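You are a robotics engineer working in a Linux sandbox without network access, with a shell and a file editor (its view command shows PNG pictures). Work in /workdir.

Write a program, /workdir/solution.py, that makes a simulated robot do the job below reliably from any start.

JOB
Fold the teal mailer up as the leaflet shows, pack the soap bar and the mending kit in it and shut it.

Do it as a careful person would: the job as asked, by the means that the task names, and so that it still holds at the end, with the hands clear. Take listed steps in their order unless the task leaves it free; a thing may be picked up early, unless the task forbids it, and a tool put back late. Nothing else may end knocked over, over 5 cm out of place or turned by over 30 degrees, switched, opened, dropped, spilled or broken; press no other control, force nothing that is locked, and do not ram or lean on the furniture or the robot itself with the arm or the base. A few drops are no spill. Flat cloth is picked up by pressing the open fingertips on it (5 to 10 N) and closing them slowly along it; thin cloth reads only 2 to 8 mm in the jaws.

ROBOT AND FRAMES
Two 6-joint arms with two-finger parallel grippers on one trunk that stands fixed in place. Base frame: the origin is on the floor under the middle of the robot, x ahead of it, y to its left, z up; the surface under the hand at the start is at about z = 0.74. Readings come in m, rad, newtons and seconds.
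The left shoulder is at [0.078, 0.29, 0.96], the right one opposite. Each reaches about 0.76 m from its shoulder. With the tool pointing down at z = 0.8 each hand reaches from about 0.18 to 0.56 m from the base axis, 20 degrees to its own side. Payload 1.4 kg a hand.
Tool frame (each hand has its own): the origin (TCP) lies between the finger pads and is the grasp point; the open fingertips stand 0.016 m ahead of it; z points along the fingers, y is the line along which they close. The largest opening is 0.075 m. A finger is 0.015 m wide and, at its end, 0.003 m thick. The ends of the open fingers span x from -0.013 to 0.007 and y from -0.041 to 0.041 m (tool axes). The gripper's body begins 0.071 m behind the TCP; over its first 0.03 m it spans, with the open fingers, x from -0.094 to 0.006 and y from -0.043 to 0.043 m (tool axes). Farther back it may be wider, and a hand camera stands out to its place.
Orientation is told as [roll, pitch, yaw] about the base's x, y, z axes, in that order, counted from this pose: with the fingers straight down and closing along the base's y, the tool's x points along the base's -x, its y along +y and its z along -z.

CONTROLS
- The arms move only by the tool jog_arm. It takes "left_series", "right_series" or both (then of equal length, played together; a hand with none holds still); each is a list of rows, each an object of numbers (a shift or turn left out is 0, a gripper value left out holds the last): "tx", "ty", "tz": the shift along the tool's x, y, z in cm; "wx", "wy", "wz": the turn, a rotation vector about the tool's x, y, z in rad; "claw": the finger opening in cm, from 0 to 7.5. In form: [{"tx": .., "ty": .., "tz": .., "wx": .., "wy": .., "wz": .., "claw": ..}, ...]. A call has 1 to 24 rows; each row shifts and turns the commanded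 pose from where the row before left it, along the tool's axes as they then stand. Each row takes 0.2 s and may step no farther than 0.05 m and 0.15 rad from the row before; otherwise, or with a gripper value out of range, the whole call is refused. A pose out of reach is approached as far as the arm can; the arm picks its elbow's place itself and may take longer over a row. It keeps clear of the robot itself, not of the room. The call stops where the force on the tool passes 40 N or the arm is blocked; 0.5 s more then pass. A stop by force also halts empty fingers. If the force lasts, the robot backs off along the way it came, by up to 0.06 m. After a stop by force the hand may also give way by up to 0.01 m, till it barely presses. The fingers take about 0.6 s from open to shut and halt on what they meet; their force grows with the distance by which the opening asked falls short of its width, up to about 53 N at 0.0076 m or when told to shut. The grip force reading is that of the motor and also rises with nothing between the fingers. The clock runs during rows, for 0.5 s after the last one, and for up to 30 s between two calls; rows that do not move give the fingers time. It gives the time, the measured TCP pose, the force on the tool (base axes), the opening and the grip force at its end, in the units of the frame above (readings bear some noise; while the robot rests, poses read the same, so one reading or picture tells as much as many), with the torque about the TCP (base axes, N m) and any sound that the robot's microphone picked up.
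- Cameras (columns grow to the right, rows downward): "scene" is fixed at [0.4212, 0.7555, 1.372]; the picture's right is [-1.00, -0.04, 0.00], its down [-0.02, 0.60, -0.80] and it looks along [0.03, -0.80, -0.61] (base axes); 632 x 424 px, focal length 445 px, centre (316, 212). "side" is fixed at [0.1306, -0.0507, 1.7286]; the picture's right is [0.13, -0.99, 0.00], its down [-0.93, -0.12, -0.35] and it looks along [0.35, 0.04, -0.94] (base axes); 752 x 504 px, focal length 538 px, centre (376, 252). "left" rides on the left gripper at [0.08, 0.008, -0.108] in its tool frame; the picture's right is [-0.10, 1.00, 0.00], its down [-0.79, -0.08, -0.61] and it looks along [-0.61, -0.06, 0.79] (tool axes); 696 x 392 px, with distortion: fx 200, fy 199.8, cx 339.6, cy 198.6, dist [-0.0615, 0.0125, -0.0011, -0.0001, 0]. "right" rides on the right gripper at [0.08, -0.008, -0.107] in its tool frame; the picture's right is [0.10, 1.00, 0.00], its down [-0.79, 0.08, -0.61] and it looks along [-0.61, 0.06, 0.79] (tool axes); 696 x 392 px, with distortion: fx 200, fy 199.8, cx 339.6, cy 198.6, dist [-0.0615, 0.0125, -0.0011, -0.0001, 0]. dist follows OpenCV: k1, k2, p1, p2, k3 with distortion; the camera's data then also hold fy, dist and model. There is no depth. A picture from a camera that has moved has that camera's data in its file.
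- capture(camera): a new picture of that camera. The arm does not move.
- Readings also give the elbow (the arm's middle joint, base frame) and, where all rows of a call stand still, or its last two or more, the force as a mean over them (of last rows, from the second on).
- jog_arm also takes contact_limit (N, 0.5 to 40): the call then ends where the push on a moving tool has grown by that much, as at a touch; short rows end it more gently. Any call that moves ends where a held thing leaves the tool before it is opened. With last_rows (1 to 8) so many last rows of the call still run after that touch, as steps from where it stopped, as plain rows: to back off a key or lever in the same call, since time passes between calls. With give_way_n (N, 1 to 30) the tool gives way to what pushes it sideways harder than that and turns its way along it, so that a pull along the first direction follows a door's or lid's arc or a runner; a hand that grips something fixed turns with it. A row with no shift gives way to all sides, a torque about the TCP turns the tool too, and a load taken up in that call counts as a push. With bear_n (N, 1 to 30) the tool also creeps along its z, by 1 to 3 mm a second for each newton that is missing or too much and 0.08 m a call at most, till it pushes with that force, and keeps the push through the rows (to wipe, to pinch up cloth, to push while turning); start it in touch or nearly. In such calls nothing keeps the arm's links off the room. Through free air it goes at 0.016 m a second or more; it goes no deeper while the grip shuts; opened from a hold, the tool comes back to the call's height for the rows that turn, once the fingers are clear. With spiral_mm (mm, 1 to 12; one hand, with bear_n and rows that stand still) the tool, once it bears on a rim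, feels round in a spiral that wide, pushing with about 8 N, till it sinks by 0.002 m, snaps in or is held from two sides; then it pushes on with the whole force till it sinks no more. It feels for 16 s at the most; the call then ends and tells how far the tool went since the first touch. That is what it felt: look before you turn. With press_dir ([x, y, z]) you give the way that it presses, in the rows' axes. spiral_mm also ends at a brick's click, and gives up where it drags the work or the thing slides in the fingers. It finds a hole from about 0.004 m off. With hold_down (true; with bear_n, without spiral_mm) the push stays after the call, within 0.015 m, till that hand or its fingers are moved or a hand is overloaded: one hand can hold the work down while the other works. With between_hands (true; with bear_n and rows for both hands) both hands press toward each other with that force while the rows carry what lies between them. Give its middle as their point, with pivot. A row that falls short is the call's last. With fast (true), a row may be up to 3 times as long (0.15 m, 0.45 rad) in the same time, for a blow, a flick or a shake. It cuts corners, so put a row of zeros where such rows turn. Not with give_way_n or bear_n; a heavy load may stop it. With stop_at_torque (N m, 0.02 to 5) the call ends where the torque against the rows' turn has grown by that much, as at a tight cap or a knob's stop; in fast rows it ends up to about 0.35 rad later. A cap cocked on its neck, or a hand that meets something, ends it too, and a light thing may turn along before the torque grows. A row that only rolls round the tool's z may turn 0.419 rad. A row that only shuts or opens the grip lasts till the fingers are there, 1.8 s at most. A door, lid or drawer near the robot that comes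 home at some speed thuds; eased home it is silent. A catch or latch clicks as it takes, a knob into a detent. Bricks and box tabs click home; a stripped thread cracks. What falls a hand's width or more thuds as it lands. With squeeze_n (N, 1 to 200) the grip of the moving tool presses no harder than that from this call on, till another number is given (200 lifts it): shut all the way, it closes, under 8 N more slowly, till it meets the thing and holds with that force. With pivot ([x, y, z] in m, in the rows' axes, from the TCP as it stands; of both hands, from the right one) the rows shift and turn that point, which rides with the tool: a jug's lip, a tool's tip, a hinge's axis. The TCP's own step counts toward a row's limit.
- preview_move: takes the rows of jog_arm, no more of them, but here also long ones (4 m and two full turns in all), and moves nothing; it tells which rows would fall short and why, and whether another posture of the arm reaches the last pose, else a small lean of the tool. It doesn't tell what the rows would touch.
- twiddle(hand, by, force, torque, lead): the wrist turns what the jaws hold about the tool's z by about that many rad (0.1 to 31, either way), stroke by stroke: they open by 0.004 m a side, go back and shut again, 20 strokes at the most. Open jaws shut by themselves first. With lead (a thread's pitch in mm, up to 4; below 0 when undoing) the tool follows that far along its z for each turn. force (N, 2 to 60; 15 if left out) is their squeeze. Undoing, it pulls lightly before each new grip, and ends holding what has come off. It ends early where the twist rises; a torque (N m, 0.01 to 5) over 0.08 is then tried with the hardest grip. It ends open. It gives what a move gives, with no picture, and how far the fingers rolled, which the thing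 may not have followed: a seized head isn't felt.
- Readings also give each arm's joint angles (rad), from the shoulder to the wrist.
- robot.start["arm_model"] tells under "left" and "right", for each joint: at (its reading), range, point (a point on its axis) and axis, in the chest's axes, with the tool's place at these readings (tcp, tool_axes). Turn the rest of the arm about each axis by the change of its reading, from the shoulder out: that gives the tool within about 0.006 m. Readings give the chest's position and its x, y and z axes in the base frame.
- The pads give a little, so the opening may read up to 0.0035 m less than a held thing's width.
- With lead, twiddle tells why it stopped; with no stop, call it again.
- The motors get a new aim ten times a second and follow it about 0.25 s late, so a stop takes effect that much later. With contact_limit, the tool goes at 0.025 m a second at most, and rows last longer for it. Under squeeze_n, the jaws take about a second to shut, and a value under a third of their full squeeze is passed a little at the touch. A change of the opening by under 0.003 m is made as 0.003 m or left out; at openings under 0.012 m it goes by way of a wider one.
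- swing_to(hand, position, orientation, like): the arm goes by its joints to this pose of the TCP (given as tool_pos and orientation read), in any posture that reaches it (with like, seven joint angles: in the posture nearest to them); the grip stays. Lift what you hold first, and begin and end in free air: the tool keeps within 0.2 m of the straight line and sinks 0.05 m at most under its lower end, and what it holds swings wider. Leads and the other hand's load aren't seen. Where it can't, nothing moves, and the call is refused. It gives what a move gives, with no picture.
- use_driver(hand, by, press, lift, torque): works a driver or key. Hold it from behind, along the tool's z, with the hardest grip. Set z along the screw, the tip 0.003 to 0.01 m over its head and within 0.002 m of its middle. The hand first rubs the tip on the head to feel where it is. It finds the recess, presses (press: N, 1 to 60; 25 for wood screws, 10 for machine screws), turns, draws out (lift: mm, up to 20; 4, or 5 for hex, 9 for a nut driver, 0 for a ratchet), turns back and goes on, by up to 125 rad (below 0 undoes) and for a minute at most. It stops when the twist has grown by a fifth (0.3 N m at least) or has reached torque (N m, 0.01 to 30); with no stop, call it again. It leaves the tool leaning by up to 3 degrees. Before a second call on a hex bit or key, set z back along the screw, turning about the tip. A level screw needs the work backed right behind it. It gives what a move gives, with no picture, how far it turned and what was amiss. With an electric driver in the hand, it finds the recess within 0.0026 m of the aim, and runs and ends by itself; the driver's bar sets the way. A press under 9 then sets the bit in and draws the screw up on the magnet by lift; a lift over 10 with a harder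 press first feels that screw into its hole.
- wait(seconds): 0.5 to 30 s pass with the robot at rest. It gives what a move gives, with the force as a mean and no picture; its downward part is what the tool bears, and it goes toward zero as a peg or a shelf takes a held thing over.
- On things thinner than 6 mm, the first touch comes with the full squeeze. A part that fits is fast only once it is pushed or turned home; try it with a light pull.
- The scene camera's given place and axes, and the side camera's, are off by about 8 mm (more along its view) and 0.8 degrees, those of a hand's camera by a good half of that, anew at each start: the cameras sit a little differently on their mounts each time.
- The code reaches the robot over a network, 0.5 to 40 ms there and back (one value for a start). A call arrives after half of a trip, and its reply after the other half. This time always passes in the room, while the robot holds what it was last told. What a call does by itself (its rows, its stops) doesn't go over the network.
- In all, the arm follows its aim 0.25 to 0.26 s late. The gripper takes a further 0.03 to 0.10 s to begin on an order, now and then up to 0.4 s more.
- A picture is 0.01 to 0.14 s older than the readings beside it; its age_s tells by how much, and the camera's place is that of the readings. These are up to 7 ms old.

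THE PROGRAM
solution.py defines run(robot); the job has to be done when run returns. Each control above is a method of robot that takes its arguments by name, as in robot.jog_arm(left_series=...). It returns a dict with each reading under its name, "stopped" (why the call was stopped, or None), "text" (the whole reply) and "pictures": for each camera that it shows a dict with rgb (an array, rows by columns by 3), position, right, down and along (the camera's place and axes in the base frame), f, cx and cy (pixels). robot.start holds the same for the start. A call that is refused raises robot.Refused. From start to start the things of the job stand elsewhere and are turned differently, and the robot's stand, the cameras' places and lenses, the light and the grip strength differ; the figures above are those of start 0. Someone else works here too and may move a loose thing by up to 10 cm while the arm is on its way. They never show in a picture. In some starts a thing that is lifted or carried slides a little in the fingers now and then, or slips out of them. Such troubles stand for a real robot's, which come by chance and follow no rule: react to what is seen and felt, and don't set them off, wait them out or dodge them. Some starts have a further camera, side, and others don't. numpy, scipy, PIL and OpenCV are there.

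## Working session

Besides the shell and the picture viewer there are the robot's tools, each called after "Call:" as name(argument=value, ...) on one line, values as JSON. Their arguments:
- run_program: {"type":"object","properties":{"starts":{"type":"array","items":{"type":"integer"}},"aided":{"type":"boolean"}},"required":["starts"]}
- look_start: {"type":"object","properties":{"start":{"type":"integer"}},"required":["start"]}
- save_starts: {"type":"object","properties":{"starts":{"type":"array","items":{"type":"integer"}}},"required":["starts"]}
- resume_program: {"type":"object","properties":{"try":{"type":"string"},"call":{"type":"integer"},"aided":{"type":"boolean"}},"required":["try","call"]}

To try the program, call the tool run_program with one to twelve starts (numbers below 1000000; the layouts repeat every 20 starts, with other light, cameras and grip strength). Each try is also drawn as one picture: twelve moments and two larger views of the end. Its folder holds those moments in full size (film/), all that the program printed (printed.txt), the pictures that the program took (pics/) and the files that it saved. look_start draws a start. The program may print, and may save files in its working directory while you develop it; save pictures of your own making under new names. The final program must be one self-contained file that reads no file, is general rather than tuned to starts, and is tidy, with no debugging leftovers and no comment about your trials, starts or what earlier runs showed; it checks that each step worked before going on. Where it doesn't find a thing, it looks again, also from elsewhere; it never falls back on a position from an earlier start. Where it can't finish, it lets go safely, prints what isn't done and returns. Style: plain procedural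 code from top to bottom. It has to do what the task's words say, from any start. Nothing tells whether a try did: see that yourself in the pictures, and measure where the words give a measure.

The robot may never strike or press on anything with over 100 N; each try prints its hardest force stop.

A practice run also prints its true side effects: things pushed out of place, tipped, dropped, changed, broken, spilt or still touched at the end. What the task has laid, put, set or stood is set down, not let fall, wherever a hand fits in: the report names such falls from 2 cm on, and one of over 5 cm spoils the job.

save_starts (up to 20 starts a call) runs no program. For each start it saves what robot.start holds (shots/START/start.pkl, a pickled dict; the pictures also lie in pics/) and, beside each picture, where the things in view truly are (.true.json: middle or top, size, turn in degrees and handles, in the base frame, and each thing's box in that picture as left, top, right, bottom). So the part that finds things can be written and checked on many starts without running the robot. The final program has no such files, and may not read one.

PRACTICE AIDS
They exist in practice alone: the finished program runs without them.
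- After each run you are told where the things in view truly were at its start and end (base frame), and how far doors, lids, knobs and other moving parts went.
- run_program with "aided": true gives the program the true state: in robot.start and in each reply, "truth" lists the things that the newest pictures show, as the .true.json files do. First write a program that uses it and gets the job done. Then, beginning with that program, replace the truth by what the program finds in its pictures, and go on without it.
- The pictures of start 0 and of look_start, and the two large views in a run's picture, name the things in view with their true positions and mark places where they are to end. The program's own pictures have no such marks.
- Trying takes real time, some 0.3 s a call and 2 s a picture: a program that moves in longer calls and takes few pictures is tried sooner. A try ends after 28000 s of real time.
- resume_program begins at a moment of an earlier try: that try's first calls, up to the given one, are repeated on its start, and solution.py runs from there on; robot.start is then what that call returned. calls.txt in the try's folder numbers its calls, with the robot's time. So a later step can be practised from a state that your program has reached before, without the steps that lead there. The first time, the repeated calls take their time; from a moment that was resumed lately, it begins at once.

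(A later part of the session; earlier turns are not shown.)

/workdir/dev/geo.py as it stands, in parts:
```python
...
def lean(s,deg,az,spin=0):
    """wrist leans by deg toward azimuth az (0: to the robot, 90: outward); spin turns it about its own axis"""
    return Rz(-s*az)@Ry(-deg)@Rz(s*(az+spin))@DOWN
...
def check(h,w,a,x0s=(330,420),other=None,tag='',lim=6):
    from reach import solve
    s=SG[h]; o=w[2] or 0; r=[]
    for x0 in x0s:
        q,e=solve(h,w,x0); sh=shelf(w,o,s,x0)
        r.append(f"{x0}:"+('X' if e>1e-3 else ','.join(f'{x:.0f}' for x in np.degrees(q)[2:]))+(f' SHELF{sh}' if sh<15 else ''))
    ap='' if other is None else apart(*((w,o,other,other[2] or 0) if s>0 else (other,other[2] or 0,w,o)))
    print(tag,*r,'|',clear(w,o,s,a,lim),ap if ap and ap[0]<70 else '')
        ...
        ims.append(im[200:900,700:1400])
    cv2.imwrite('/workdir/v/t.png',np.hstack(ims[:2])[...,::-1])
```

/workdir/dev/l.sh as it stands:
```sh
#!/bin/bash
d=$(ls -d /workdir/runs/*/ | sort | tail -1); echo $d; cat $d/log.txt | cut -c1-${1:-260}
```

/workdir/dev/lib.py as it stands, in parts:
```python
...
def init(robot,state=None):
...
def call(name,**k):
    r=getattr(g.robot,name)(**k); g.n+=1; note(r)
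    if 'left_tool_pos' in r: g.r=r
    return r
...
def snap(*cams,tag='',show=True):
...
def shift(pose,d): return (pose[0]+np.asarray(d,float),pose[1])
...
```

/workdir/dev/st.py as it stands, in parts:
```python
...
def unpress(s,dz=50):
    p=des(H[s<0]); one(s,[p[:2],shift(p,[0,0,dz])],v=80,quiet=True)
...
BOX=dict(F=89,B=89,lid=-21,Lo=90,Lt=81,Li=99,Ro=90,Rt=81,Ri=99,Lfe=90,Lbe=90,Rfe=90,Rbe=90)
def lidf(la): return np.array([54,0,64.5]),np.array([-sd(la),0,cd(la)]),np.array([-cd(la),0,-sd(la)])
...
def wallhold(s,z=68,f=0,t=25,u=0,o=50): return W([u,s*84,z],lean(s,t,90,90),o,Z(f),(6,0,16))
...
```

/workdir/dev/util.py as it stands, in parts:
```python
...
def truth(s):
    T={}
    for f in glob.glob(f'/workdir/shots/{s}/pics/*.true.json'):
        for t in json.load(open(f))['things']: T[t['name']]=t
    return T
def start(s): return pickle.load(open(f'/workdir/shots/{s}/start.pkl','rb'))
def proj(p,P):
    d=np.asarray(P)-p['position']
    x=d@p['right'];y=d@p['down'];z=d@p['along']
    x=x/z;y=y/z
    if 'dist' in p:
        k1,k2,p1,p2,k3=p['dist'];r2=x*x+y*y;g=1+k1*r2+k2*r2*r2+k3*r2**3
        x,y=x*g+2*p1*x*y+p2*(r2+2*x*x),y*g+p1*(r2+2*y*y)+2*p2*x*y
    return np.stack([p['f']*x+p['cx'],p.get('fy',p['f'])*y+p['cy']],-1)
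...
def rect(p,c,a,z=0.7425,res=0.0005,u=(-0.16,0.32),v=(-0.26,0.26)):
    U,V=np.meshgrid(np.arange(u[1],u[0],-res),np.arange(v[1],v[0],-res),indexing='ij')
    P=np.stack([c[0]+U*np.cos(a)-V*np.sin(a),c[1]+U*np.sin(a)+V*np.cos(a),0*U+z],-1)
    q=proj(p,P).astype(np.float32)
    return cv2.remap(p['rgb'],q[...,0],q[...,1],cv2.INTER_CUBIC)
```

```bash
cd /workdir; dev/l.sh 230 | sed -E 's/ [LR](o|t|i|fe|be)=[0-9]+//g' | grep -v 'snap right'
```

```text
/workdir/runs/078_start0/
#244 behind R65,-10,199 e-2,0,-4 F0,0,1 | B=90 lid=3 tuck=41 Lw=92 Rw=92 B+lid~92 | b 1,0,1 y-1 t0
#245 42 R-46,-12,138 e6,-2,1 F0,0,-1 | F=90 B=91 lid=37 tuck=70 Lw=92 Rw=92 B+lid~128 | b 1,0,1 y-1 t0
#246 snap scene  F=90 B=91 lid=37 tuck=70 Lw=92 Rw=92 B+lid~128 | b 1,0,1 y-1 t0
#247 over L23,39,134 e0,0,-1 F0,0,0 | F=90 B=91 lid=37 tuck=70 Lw=92 Rw=92 B+lid~128 | b 1,0,1 y-1 t0
#248 52 L-8,40,112 e-4,2,-2 F-1,0,0 R-62,-14,107 e-1,-4,-7 F1,0,-2 | F=90 B=91 lid=56 tuck=61 Lw=92 Rw=92 B+lid~147 | b 5,-1,1 y2 t0
#250 t85 L-12,41,110 e-7,2,-4 F-1,0,1 R-52,-19,97 e4,-8,-5 F0,0,2 | F=90 B=91 lid=62 tuck=58 Lw=92 Rw=92 B+lid~153 | b 16,2,1 y8 t0
#252 t100 L-10,42,109 e-5,4,-4 F-1,0,-1 R-44,-17,94 e4,-7,-2 F3,1,-2 | F=90 B=91 lid=64 tuck=57 Lw=92 Rw=92 B+lid~154 | b 24,5,1 y10 t0
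#254 t116 L-10,44,108 e-5,5,-5 F-2,0,-3 R-29,-17,95 e10,-7,3 F4,1,-2 | F=90 B=91 lid=65 tuck=53 Lw=92 Rw=91 B+lid~155 | b 34,11,1 y16 t0
#256 l59 L-9,45,104 e0,6,-3 F-2,-1,-3 R-29,-16,90 e14,-6,7 F4,1,-3 | F=90 B=91 lid=68 tuck=52 Lw=92 Rw=91 B+lid~158 | b 37,12,1 y17 t0
#258 l64 L-12,45,98 e1,7,-3 F-1,-1,-4 R-30,-14,84 e17,-4,9 F3,1,-2 | F=90 B=91 lid=71 tuck=48 Lw=92 Rw=91 B+lid~162 | b 37,13,1 y17 t0
#260 l69 L-14,45,91 e1,6,-5 F-1,-1,-3 R-32,-14,76 e19,-4,9 F2,1,-1 | F=90 B=91 lid=76 tuck=43 Lw=92 Rw=91 B+lid~167 | b 37,13,1 y17 t0
#262 off R-82,-50,128 e-1,0,2 F0,0,0 | F=90 B=91 lid=78 tuck=41 Lw=92 Rw=91 B+lid~169 | b 35,13,1 y17 t0
#263 snap left  F=90 B=91 lid=78 tuck=41 Lw=92 Rw=91 B+lid~169 | b 35,13,1 y17 t0
#264 l80 L-30,48,73 e-10,10,-9 F0,-1,-3 | F=90 B=91 lid=87 tuck=30 Lw=92 Rw=91 B+lid~178 | b 27,17,1 y17 t0
#265 l90 L-30,48,71 e-9,10,2 F2,-3,-10 | F=90 B=91 lid=87 tuck=19 Lw=92 Rw=91 B+lid~179 | b 27,17,1 y17 t0
#266 l91 L-30,49,71 e-9,10,3 F2,-3,-13 | F=90 B=91 lid=87 tuck=18 Lw=92 Rw=91 B+lid~179 | b 28,17,1 y17 t0
#267 up L-18,39,121 e3,0,2 F0,0,0 | F=90 B=91 lid=60 tuck=31 Lw=92 Rw=91 B+lid~150 | b 31,14,1 y18 t0
#268 snap scene  F=90 B=91 lid=60 tuck=31 Lw=92 Rw=91 B+lid~150 | b 31,14,1 y18 t0
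#271 snap scene right  F=90 B=91 lid=59 tuck=31 Lw=92 Rw=91 B+lid~149 | b 31,14,1 y18 t0
```

View /workdir/v/m0.png

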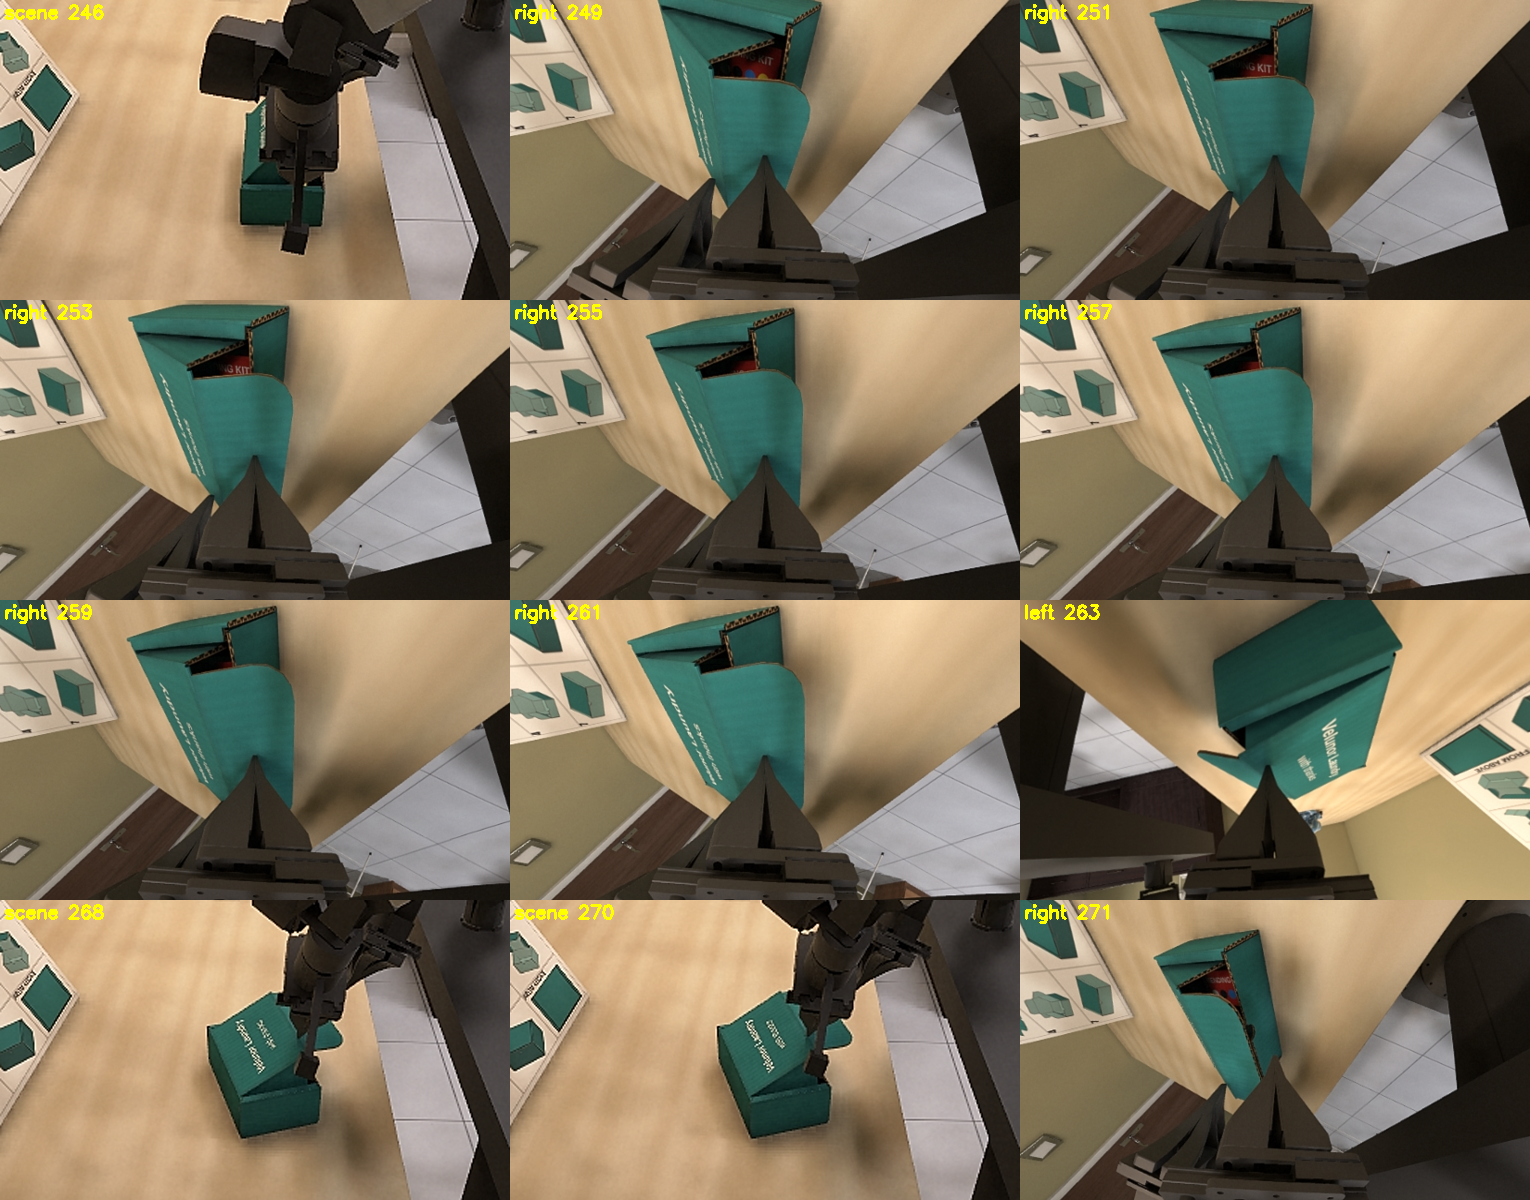

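```bash
cd /workdir/dev; cat >> st.py <<'E'
def corner(s,la,ta,r=38,p=25,az=20,v=10,k=1,o=None):
    O,e,n=lidf(la); _,e2,n2=lidf(la+ta); R=Ry(-p)@lean(s,az,90,-90)
    a=O+105*e+r*e2-2.5*n2; j=np.array([cd(p),0,sd(p)])
    if o is None: o=np.clip(((O-2.5*n-a)@n)/(j@n),40,48)
    Fn=4.5*min(max(ta-30,0),0.35*ta+7.8)/r; Fl=max(0,7*min(la,0.35*la+7.8)-Fn*(r+105*cd(ta)))/72
    return W(a+[0,s*v,0],R,o,k*(Fn*n2*(1 if la>40 else .4)+Fl*n),(0,-s*o/2,16))
def shutpose(s,la,F,r=80,o=75,p=25,az=20,v=10):
    O,e,n=lidf(la); return W(O+r*e-2.5*n+[0,s*v,0],Ry(-p)@lean(s,az,90,-90),o,F*n,(0,s*o/2,16))
E
cat > r9.py <<'E'
from st import *
B=dict(BOX,Lw=92,Rw=92); hp=wallhold(1,t=35,u=-8)
for la,ta in((0,33),(30,45),(48,60),(52,80),(53,100),(53,120),(64,108)):
    p=corner(-1,la,ta); check('right',p,dict(B,lid=la,tuck=ta),(400,),other=hp,tag=f'{la},{ta} o{p[2]:.0f} {at(p,(0,-p[2]/2,16))} {at(p,(0,p[2]/2,16))} {p[3][:3]}')
for la in(64,75,90):
    p=shutpose(-1,la,0,r=75); check('right',p,dict(B,lid=la,tuck=100),(400,),other=hp,tag=f'{la} {at(p,(0,-p[2]/2,16))} {at(p,(0,p[2]/2,16))}')
E
python r9.py
```

```text
0,33 o40 [ 71.7 -10.  219.6] [ 35.4 -10.  202.7] [-0.1  0.  -0.1] 400:85,40,90,-54 | f/tuck -3, g/tuck 5 (59, 'cam/g1')
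30,45 o40 [  1.7 -10.  184.6] [-34.6 -10.  167.7] [-0.2  0.  -0.7] 400:106,29,94,-48 | f/tuck -3 (52, 'cam/g1')
48,60 o40 [-24.7 -10.  142.3] [-60.9 -10.  125.4] [ 1.1  0.  -3.2] 400:116,19,95,-45 | f/tuck -2, f/lid 2 (36, 'cam/g-1')
52,80 o44 [-18.5 -10.  124.3] [-58.7 -10.  105.6] [ 2.8  0.  -3.2] 400:118,15,95,-46 | f/tuck -0, f/lid -1 (25, 'cam/g-1')
53,100 o46 [ -7.9 -10.  114.3] [-49.3 -10.   95. ] [ 3.8  0.  -3.2] 400:117,13,94,-47 | f/tuck 0, f/lid -0 (24, 'cam/g-1')
53,120 o42 [  0.7 -10.  107.8] [-37.  -10.   90.3] [ 3.6  0.  -3.7] 400:116,12,94,-48 | f/tuck 1, f/lid -1 (25, 'cam/body')
64,108 o48 [ -4.6 -10.   93.5] [-48.1 -10.   73.2] [ 4.2  0.  -3. ] 400:119,8,94,-47 | f/F 6, f/tuck 0, f/lid -3 (29, 'cam/body')
64 [-12.3 -10.   99.6] [-80.3 -10.   67.9] 400:122,8,96,-45 | f/lid -1 (29, 'cam/g-1')
75 [-17.8 -10.   86.3] [-85.8 -10.   54.6] 400:124,4,96,-44 | f/lid -1 (38, 'cam/g-1')
90 [-21. -10.  67.] [-89.  -10.   35.3] 400:126,-0,96,-44 | f/lid -1 (51, 'cam/g-1')
```

```bash
cd /workdir; cat > solution.py <<'E'
import sys; sys.path.insert(0,'/workdir/dev')
from st import *
def run(robot):
    init(robot,('075_start0',245)); s=-1
    Q=lambda l,t,**kw:corner(s,l,t,v=18,**kw)
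    go(right=[shift(Q(-12,30,p=12),[-60,0,50]),shift(Q(-12,30,p=12),[0,0,40]),Q(-12,30,p=12,k=0)],tag='behind')
    go(right=[Q(l,t,p=p) for l,t,p in((0,33,12),(10,36,15),(20,38,20),(35,42,25),(45,48,25),(50,55,25))],v=50,tag='50'); snap('right')
    for l,t in((52,70),(53,85),(54,100),(54,117)): go(right=[Q(l,t-7),Q(l,t)],v=30,tag=f't{t}'); snap('right')
    for l,t in((60,113),(65,106)): go(right=Q(l,t),v=30,tag=f'l{l}'); snap('right')
    S=lambda l,f,**k:shutpose(s,l,f,v=18,**k)
    go(right=[S(67,3,r=68,o=60),S(70,4,r=70)],v=30,tag='open'); snap('right')
    for l,f in((80,5),(90,7),(91,10)): go(right=[S(l-4,f,r=72),S(l,f,r=72)],v=30,tag=f'l{l}')
    go(right=[S(90,0,r=72),shift(S(90,0,r=72),[0,0,50])],v=30,tag='up'); unpress(1,60); snap('scene'); call('wait',seconds=30); snap('scene','right')
E
```

```text
(no output)
```

Call:
resume_program(try="075_start0", call=245, aided=true)

```text
start 0: the program ran to its end; ended at 501 s after 26 calls; force stops 0; side effects: none; picture: runs/079_start0/film.png
truly, at the start (base frame, m): teal mailer middle [0.369, -0.019, 0.741], turned -100.0 degrees; soap bar middle [0.449, 0.33, 0.749], turned 41.0 degrees; teal mailer inside top [0.373, -0.02, 0.743], turned -100.0 degrees; mending kit middle [0.491, -0.334, 0.749], turned -180.0 degrees; teal mailer right outer wall middle [0.347, -0.137, 0.741], turned to -0.0 degrees (shut 90.0, open 0.0); teal mailer right front ear middle [0.266, -0.111, 0.741], turned to -0.0 degrees (shut 90.0, open 0.0); teal mailer right wall top middle [0.341, -0.171, 0.741], turned to 0.0 degrees (shut 90.0, open 0.0); teal mailer right inner wall middle [0.335, -0.205, 0.741], turned to 0.0 degrees (shut 90.0, open 0.0); teal mailer left front ear middle [0.306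, 0.103, 0.741], turned to -0.0 degrees (shut 90.0, open 0.0); teal mailer right back ear middle [0.432, -0.141, 0.741], turned to 0.0 degrees (shut 90.0, open 0.0); teal mailer front wall middle [0.285, -0.004, 0.741], turned to 0.0 degrees (shut 90.0, open 0.0); teal mailer left wall top middle [0.397, 0.133, 0.741], turned to 0.0 degrees (shut 90.0, open 0.0); teal mailer left outer wall middle [0.391, 0.099, 0.741], turned to -0.0 degrees (shut 90.0, open 0.0); teal mailer left inner wall middle [0.403, 0.167, 0.741], turned to 0.0 degrees (shut 90.0, open 0.0); teal mailer back wall middle [0.453, -0.035, 0.741], turned to -0.0 degrees (shut 90.0, open 0.0); teal mailer right lid wing middle [0.518, -0.148, 0.741], turned to 0.0 degrees (shut 90.0, open 0.0)
truly, at the end (base frame, m): teal mailer middle [0.399, -0.004, 0.741], turned -92.0 degrees; soap bar middle [0.407, 0.024, 0.752], turned -3.0 degrees; teal mailer inside top [0.403, -0.004, 0.743], turned -92.0 degrees; mending kit middle [0.403, -0.037, 0.752], turned 179.0 degrees; teal mailer left wall top middle [0.402, 0.081, 0.805], turned to 81.1 degrees (shut 90.0, open 0.0); teal mailer lid middle [0.4, -0.004, 0.802], turned to 91.5 degrees (shut 90.0, open 0.0); teal mailer front wall middle [0.345, -0.002, 0.773], turned to 89.3 degrees (shut 90.0, open 0.0); teal mailer tuck flap middle [0.348, -0.002, 0.772], turned to 88.1 degrees (shut 90.0, open 0.0); teal mailer right wall top middle [0.396, -0.089, 0.805], turned to 82.4 degrees (shut 90.0, open 0.0); teal mailer left lid wing middle [0.403, 0.072, 0.779], turned to 92.1 degrees (shut 90.0, open 0.0); teal mailer right front ear middle [0.365, -0.088, 0.772], turned to 89.5 degrees (shut 90.0, open 0.0); teal mailer right lid wing middle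 [0.397, -0.081, 0.779], turned to 91.3 degrees (shut 90.0, open 0.0); teal mailer left inner wall middle [0.402, 0.077, 0.775], turned to 98.1 degrees (shut 90.0, open 0.0); teal mailer left outer wall middle [0.402, 0.084, 0.773], turned to 89.6 degrees (shut 90.0, open 0.0); teal mailer right inner wall middle [0.396, -0.086, 0.774], turned to 96.9 degrees (shut 90.0, open 0.0); teal mailer right outer wall middle [0.396, -0.093, 0.773], turned to 89.6 degrees (shut 90.0, open 0.0)
truly, parts that move: teal mailer right outer wall turns from 90 (shut) to 0 (open) degrees: -0 at the start, -0 to 89.6 on the way, 89.6 at the end; teal mailer right front ear turns from 90 (shut) to 0 (open) degrees: -0 at the start, -0 to 89.5 on the way, 89.5 at the end; teal mailer right wall top turns from 90 (shut) to 0 (open) degrees: 0 at the start, 0 to 82.4 on the way, 82.4 at the end; teal mailer right inner wall turns from 90 (shut) to 0 (open) degrees: 0 at the start, 0 to 97.3 on the way, 96.9 at the end; teal mailer left front ear turns from 90 (shut) to 0 (open) degrees: -0 at the start, -0 to 90 on the way, 90 at the end; teal mailer right back ear turns from 90 (shut) to 0 (open) degrees: 0 at the start, 0 to 0 on the way, 0 at the end; teal mailer front wall turns from 90 (shut) to 0 (open) degrees: 0 at the start, 0 to 89.6 on the way, 89.3 at the end; teal mailer left wall top turns from 90 (shut) to 0 (open) degrees: 0 at the start, 0 to 81.1 on the way, 81.1 at the end
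```

```bash
cd /workdir; dev/l.sh 230 | sed -E 's/ [LR](o|t|i|fe|be)=[0-9]+//g' | grep -v 'snap right'
```

```text
/workdir/runs/079_start0/
#246 behind R84,-18,205 e-2,0,-3 F0,0,1 o40.0 | F=90 B=89 lid=-2 tuck=33 Lw=92 Rw=91 B+lid~87 | b 2,0,1 y-1 t0
#247 50 R-47,-19,129 e-1,-1,-4 F0,-1,-1 o40.0 | F=90 B=91 lid=50 tuck=58 Lw=92 Rw=91 B+lid~142 | b 2,0,1 y-1 t0
#249 t70 R-46,-20,114 e-3,-2,-6 F2,-1,-1 o43.2 | F=90 lid=55 tuck=66 Lw=92 Rw=91 B+lid~146 | b 2,0,1 y-1 t0
#251 t85 R-38,-20,107 e-2,-2,-4 F3,0,-1 o46.5 | F=90 lid=56 tuck=80 Lw=92 Rw=91 B+lid~147 | b 2,0,1 y-1 t0
#253 t100 R-28,-20,101 e1,-2,-2 F3,0,-1 o46.5 | F=90 lid=56 tuck=98 Lw=92 Rw=91 B+lid~146 | b 2,0,1 y-1 t0
#255 t117 R-22,-21,94 e-2,-3,-5 F4,0,-3 o42.6 | F=90 lid=59 tuck=111 Lw=92 Rw=91 B+lid~149 | b 2,0,1 y0 t0
#257 l60 R-21,-21,87 e2,-3,-2 F3,0,-1 o46.9 | F=90 lid=62 tuck=112 Lw=92 Rw=91 B+lid~151 | b 2,0,1 y0 t0
#259 l65 R-21,-21,84 e7,-3,2 F4,1,-3 o46.9 | F=90 lid=64 tuck=113 Lw=92 Rw=91 B+lid~153 | b 2,0,1 y0 t0
#261 open R-42,-21,76 e3,-3,1 F-2,0,-4 | F=89 lid=63 tuck=105 Lw=92 Rw=91 B+lid~154 | b 0,-1,2 y-2 t0
#263 l80 R-58,-27,52 e-8,-9,-12 F-2,0,-2 | F=89 lid=88 tuck=92 Lw=92 Rw=91 B+lid~179 | b -1,-2,1 y-2 t0
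#264 l90 R-61,-28,45 e-9,-10,-6 F2,2,-13 | F=89 lid=92 tuck=88 Lw=92 Rw=91 B+lid~-178 | b -1,-2,1 y-2 t0
#265 l91 R-61,-29,44 e-8,-11,-5 F3,2,-18 | F=89 lid=92 tuck=88 Lw=92 Rw=91 B+lid~-178 | b -1,-2,1 y-2 t0
#266 up R-51,-19,103 e1,-1,2 F0,1,-1 | F=89 lid=92 tuck=88 Lw=92 Rw=91 B+lid~-178 | b -1,-2,1 y-2 t0
#268 snap scene  F=89 lid=92 tuck=88 Lw=92 Rw=91 B+lid~-178 | b -1,-2,1 y-2 t0
#271 snap scene right  F=89 lid=92 tuck=88 Lw=92 Rw=91 B+lid~-178 | b -1,-2,1 y-2 t0
```

View /workdir/v/m0.png

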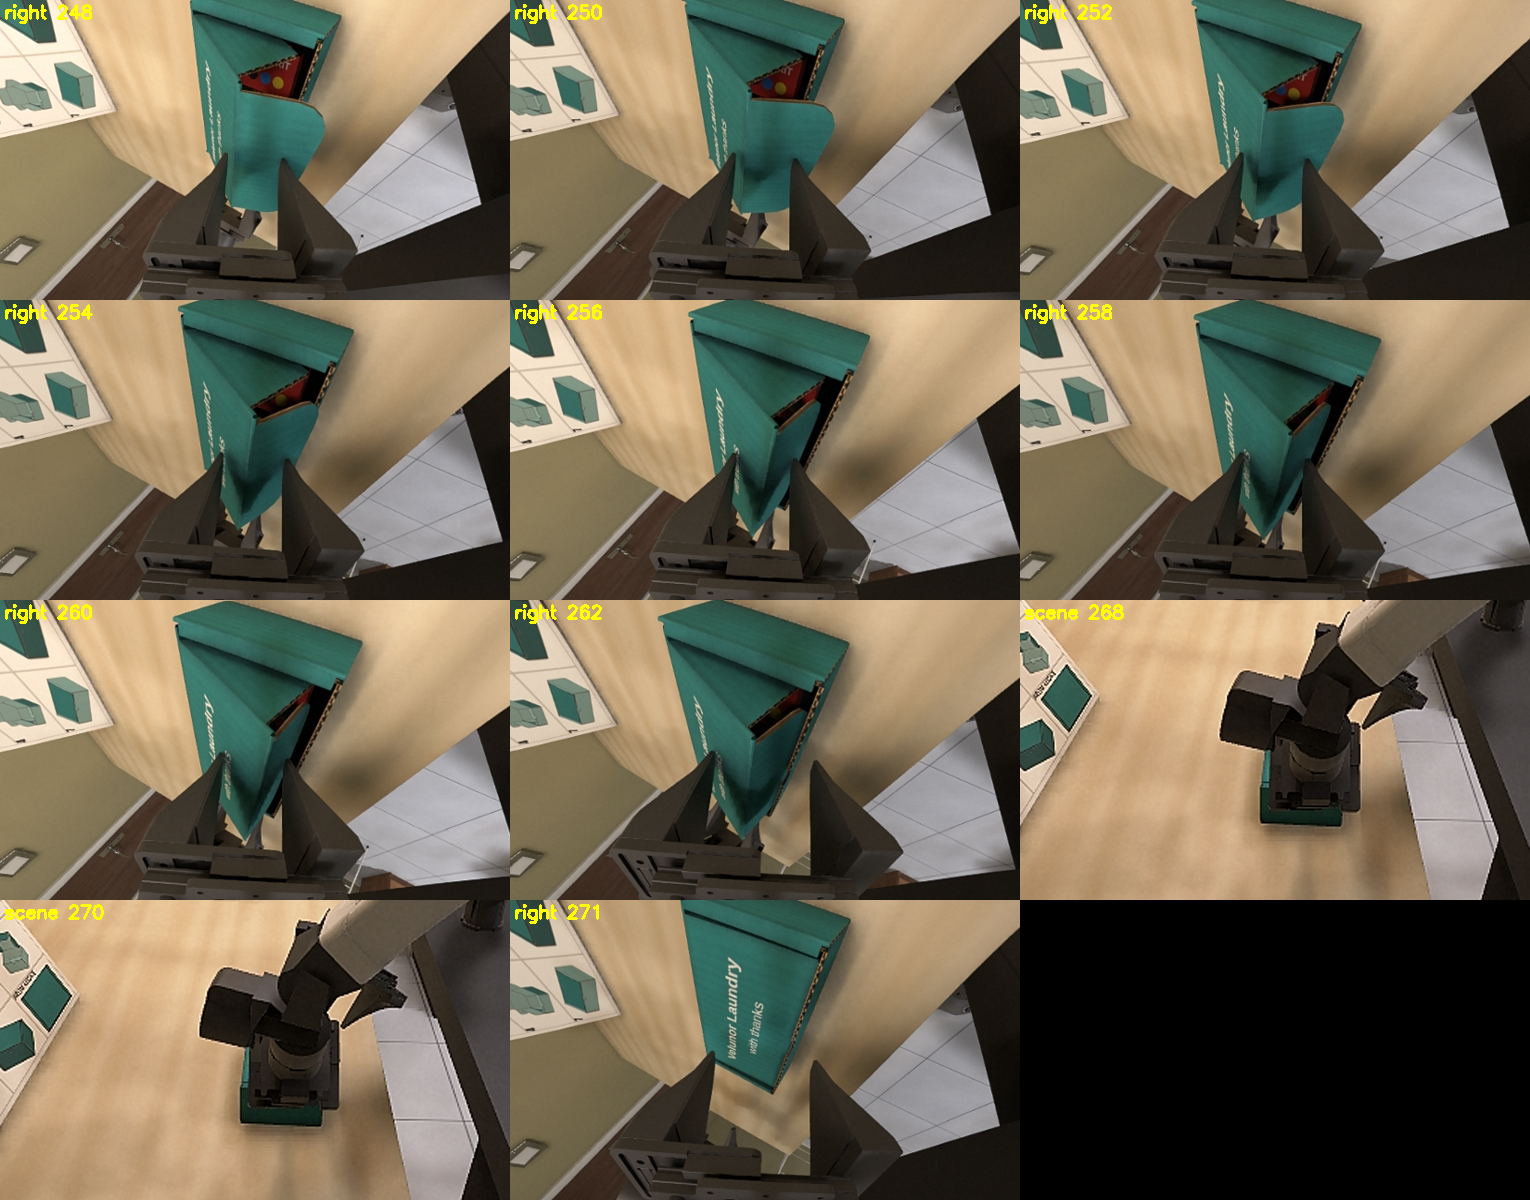

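```bash
cd /workdir/dev; cat > lay.py <<'E'
from util import *
ims=[]
for s in range(20):
    T=truth(s); st=start(s); m=T['teal mailer']
    f=lambda t:f"({t['centre'][0]*1000:.0f},{t['centre'][1]*1000:.0f},{t['centre'][2]*1000:.0f}) {t['yaw']:.0f}"
    print(s,'side' in st['pictures'],f"M({m['centre'][0]*1000:.0f},{m['centre'][1]*1000:.0f}) {m['yaw']+90:.0f}",*[k[:4]+f(t) for k,t in T.items() if not k.startswith('teal')], np.round(st['pictures']['scene']['position'],2))
    p=st['pictures']['scene']; im=rect(p,(0,0),0,0.74,0.003,(0.1,0.9),(-0.6,0.55)).copy(); cv2.putText(im,str(s),(5,20),0,0.7,(255,0,0),2)
    for x in(0.3,0.5,0.7): cv2.line(im,(0,int((0.9-x)/0.003)),(8,int((0.9-x)/0.003)),(255,0,0),2)
    for y in(-0.4,-0.2,0,0.2,0.4): cv2.line(im,(int((0.55-y)/0.003),0),(int((0.55-y)/0.003),8),(255,0,0),2)
    ims.append(im)
cv2.imwrite('/workdir/v/t.png',np.vstack([np.hstack(ims[i:i+4]) for i in range(0,20,4)])[...,::-1])
E
python lay.py
```

```text
0 True M(369,-19) -10 soap(449,330,749) 41 mend(491,-334,749) -180 [0.42 0.76 1.37]
1 True M(387,164) -29 soap(389,405,749) -18 mend(440,-246,749) 104 [0.06 0.65 1.43]
2 True M(393,-157) 12 soap(365,246,749) 29 mend(381,-439,749) 48 [0.21 0.68 1.37]
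3 True M(275,7) -14 soap(402,251,749) -63 mend(370,-348,749) 110 [0.23 0.68 1.33]
4 True M(276,15) -16 soap(396,370,749) -13 mend(326,-274,749) -30 [0.3  0.67 1.5 ]
5 True M(294,-78) 6 soap(379,270,749) -45 mend(303,-382,749) -108 [0.77 0.33 1.63]Traceback (most recent call last):
  File "/workdir/dev/lay.py", line 6, in <module>
    print(s,'side' in st['pictures'],f"M({m['centre'][0]*1000:.0f},{m['centre'][1]*1000:.0f}) {m['yaw']+90:.0f}",*[k[:4]+f(t) for k,t in T.items() if not k.startswith('teal')], np.round(st['pictures']['scene']['position'],2))
                                                                                                                         ~^^^
  File "/workdir/dev/lay.py", line 5, in <lambda>
    f=lambda t:f"({t['centre'][0]*1000:.0f},{t['centre'][1]*1000:.0f},{t['centre'][2]*1000:.0f}) {t['yaw']:.0f}"
                                                                                                  ~^^^^^^^
KeyError: 'yaw'
```

View /workdir/v/t.png

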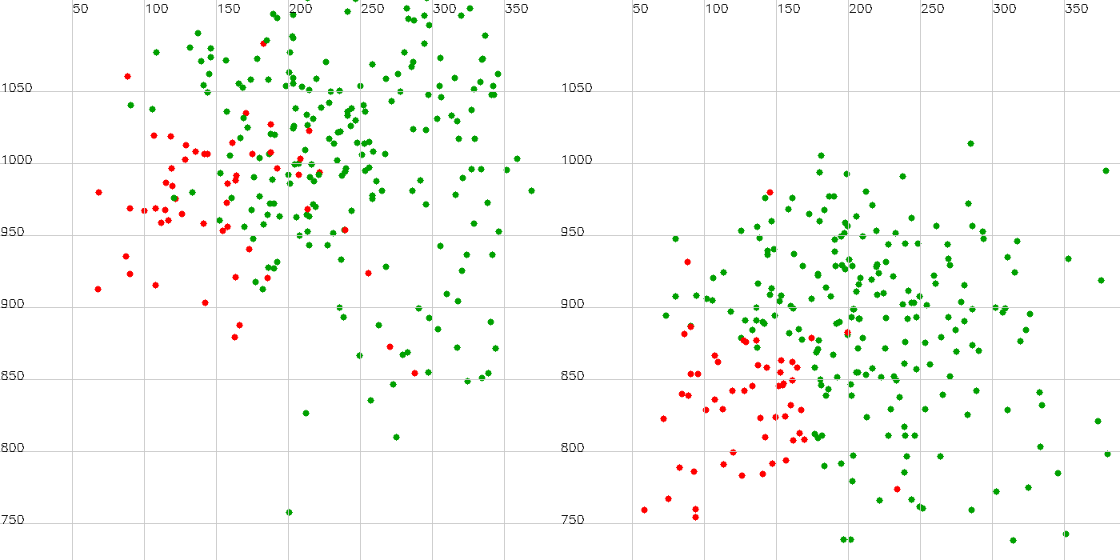

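```bash
cd /workdir/dev; sed -i "s/{t\['yaw'\]:.0f}\"$/{t.get('yaw',0):.0f}\"/" lay.py; python lay.py | tail -15
```

```text
5 True M(294,-78) 6 soap(379,270,749) -45 mend(303,-382,749) -108 [0.77 0.33 1.63]
6 True M(340,63) -14 soap(439,363,749) -117 mend(438,-394,749) 64 stri(468,-710,772) 0 [-0.04  0.4   1.7 ]
7 True M(306,33) 10 soap(309,427,749) 59 mend(313,-265,749) -98 [0.24 0.89 1.36]
8 True M(351,50) 21 soap(454,414,749) 111 mend(421,-242,749) -20 [0.1  1.11 1.48]
9 True M(331,98) 24 soap(403,329,749) 101 mend(395,-277,749) 111 [0.81 0.51 1.43]
10 True M(400,-9) 62 soap(391,327,749) -91 mend(493,-361,749) -144 [ 0.21 -0.54  1.68]
11 True M(310,70) -13 soap(372,368,749) -44 mend(401,-325,749) 58 [ 0.77 -0.34  1.59]
12 True M(472,-63) 14 soap(442,320,749) -138 mend(466,-373,749) -140 [0.53 0.58 1.68]
13 True M(320,27) 22 soap(394,261,749) 62 mend(286,-394,749) -109 [0.8  0.39 1.63]
14 True M(403,-73) 34 soap(494,331,749) -108 mend(388,-345,749) 26 [ 0.4  -0.72  1.52]
15 True M(348,-6) -34 soap(431,367,749) 149 mend(425,-328,749) 140 [ 0.63 -0.56  1.53]
16 True M(457,-6) 34 soap(515,326,749) -2 mend(470,-230,749) 117 stri(568,-661,772) 0 [0.39 0.67 1.62]
17 True M(466,157) -6 soap(395,374,749) -94 mend(498,-250,749) -16 stri(518,-660,772) 0 [0.29 0.52 1.68]
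18 True M(420,-8) 25 soap(531,243,749) -164 mend(503,-423,749) -58 [ 0.32 -0.68  1.61]
19 True M(467,99) 10 soap(467,484,749) -141 mend(450,-254,749) -58 stri(568,-611,772) 0 [0.21 0.54 1.72]
```

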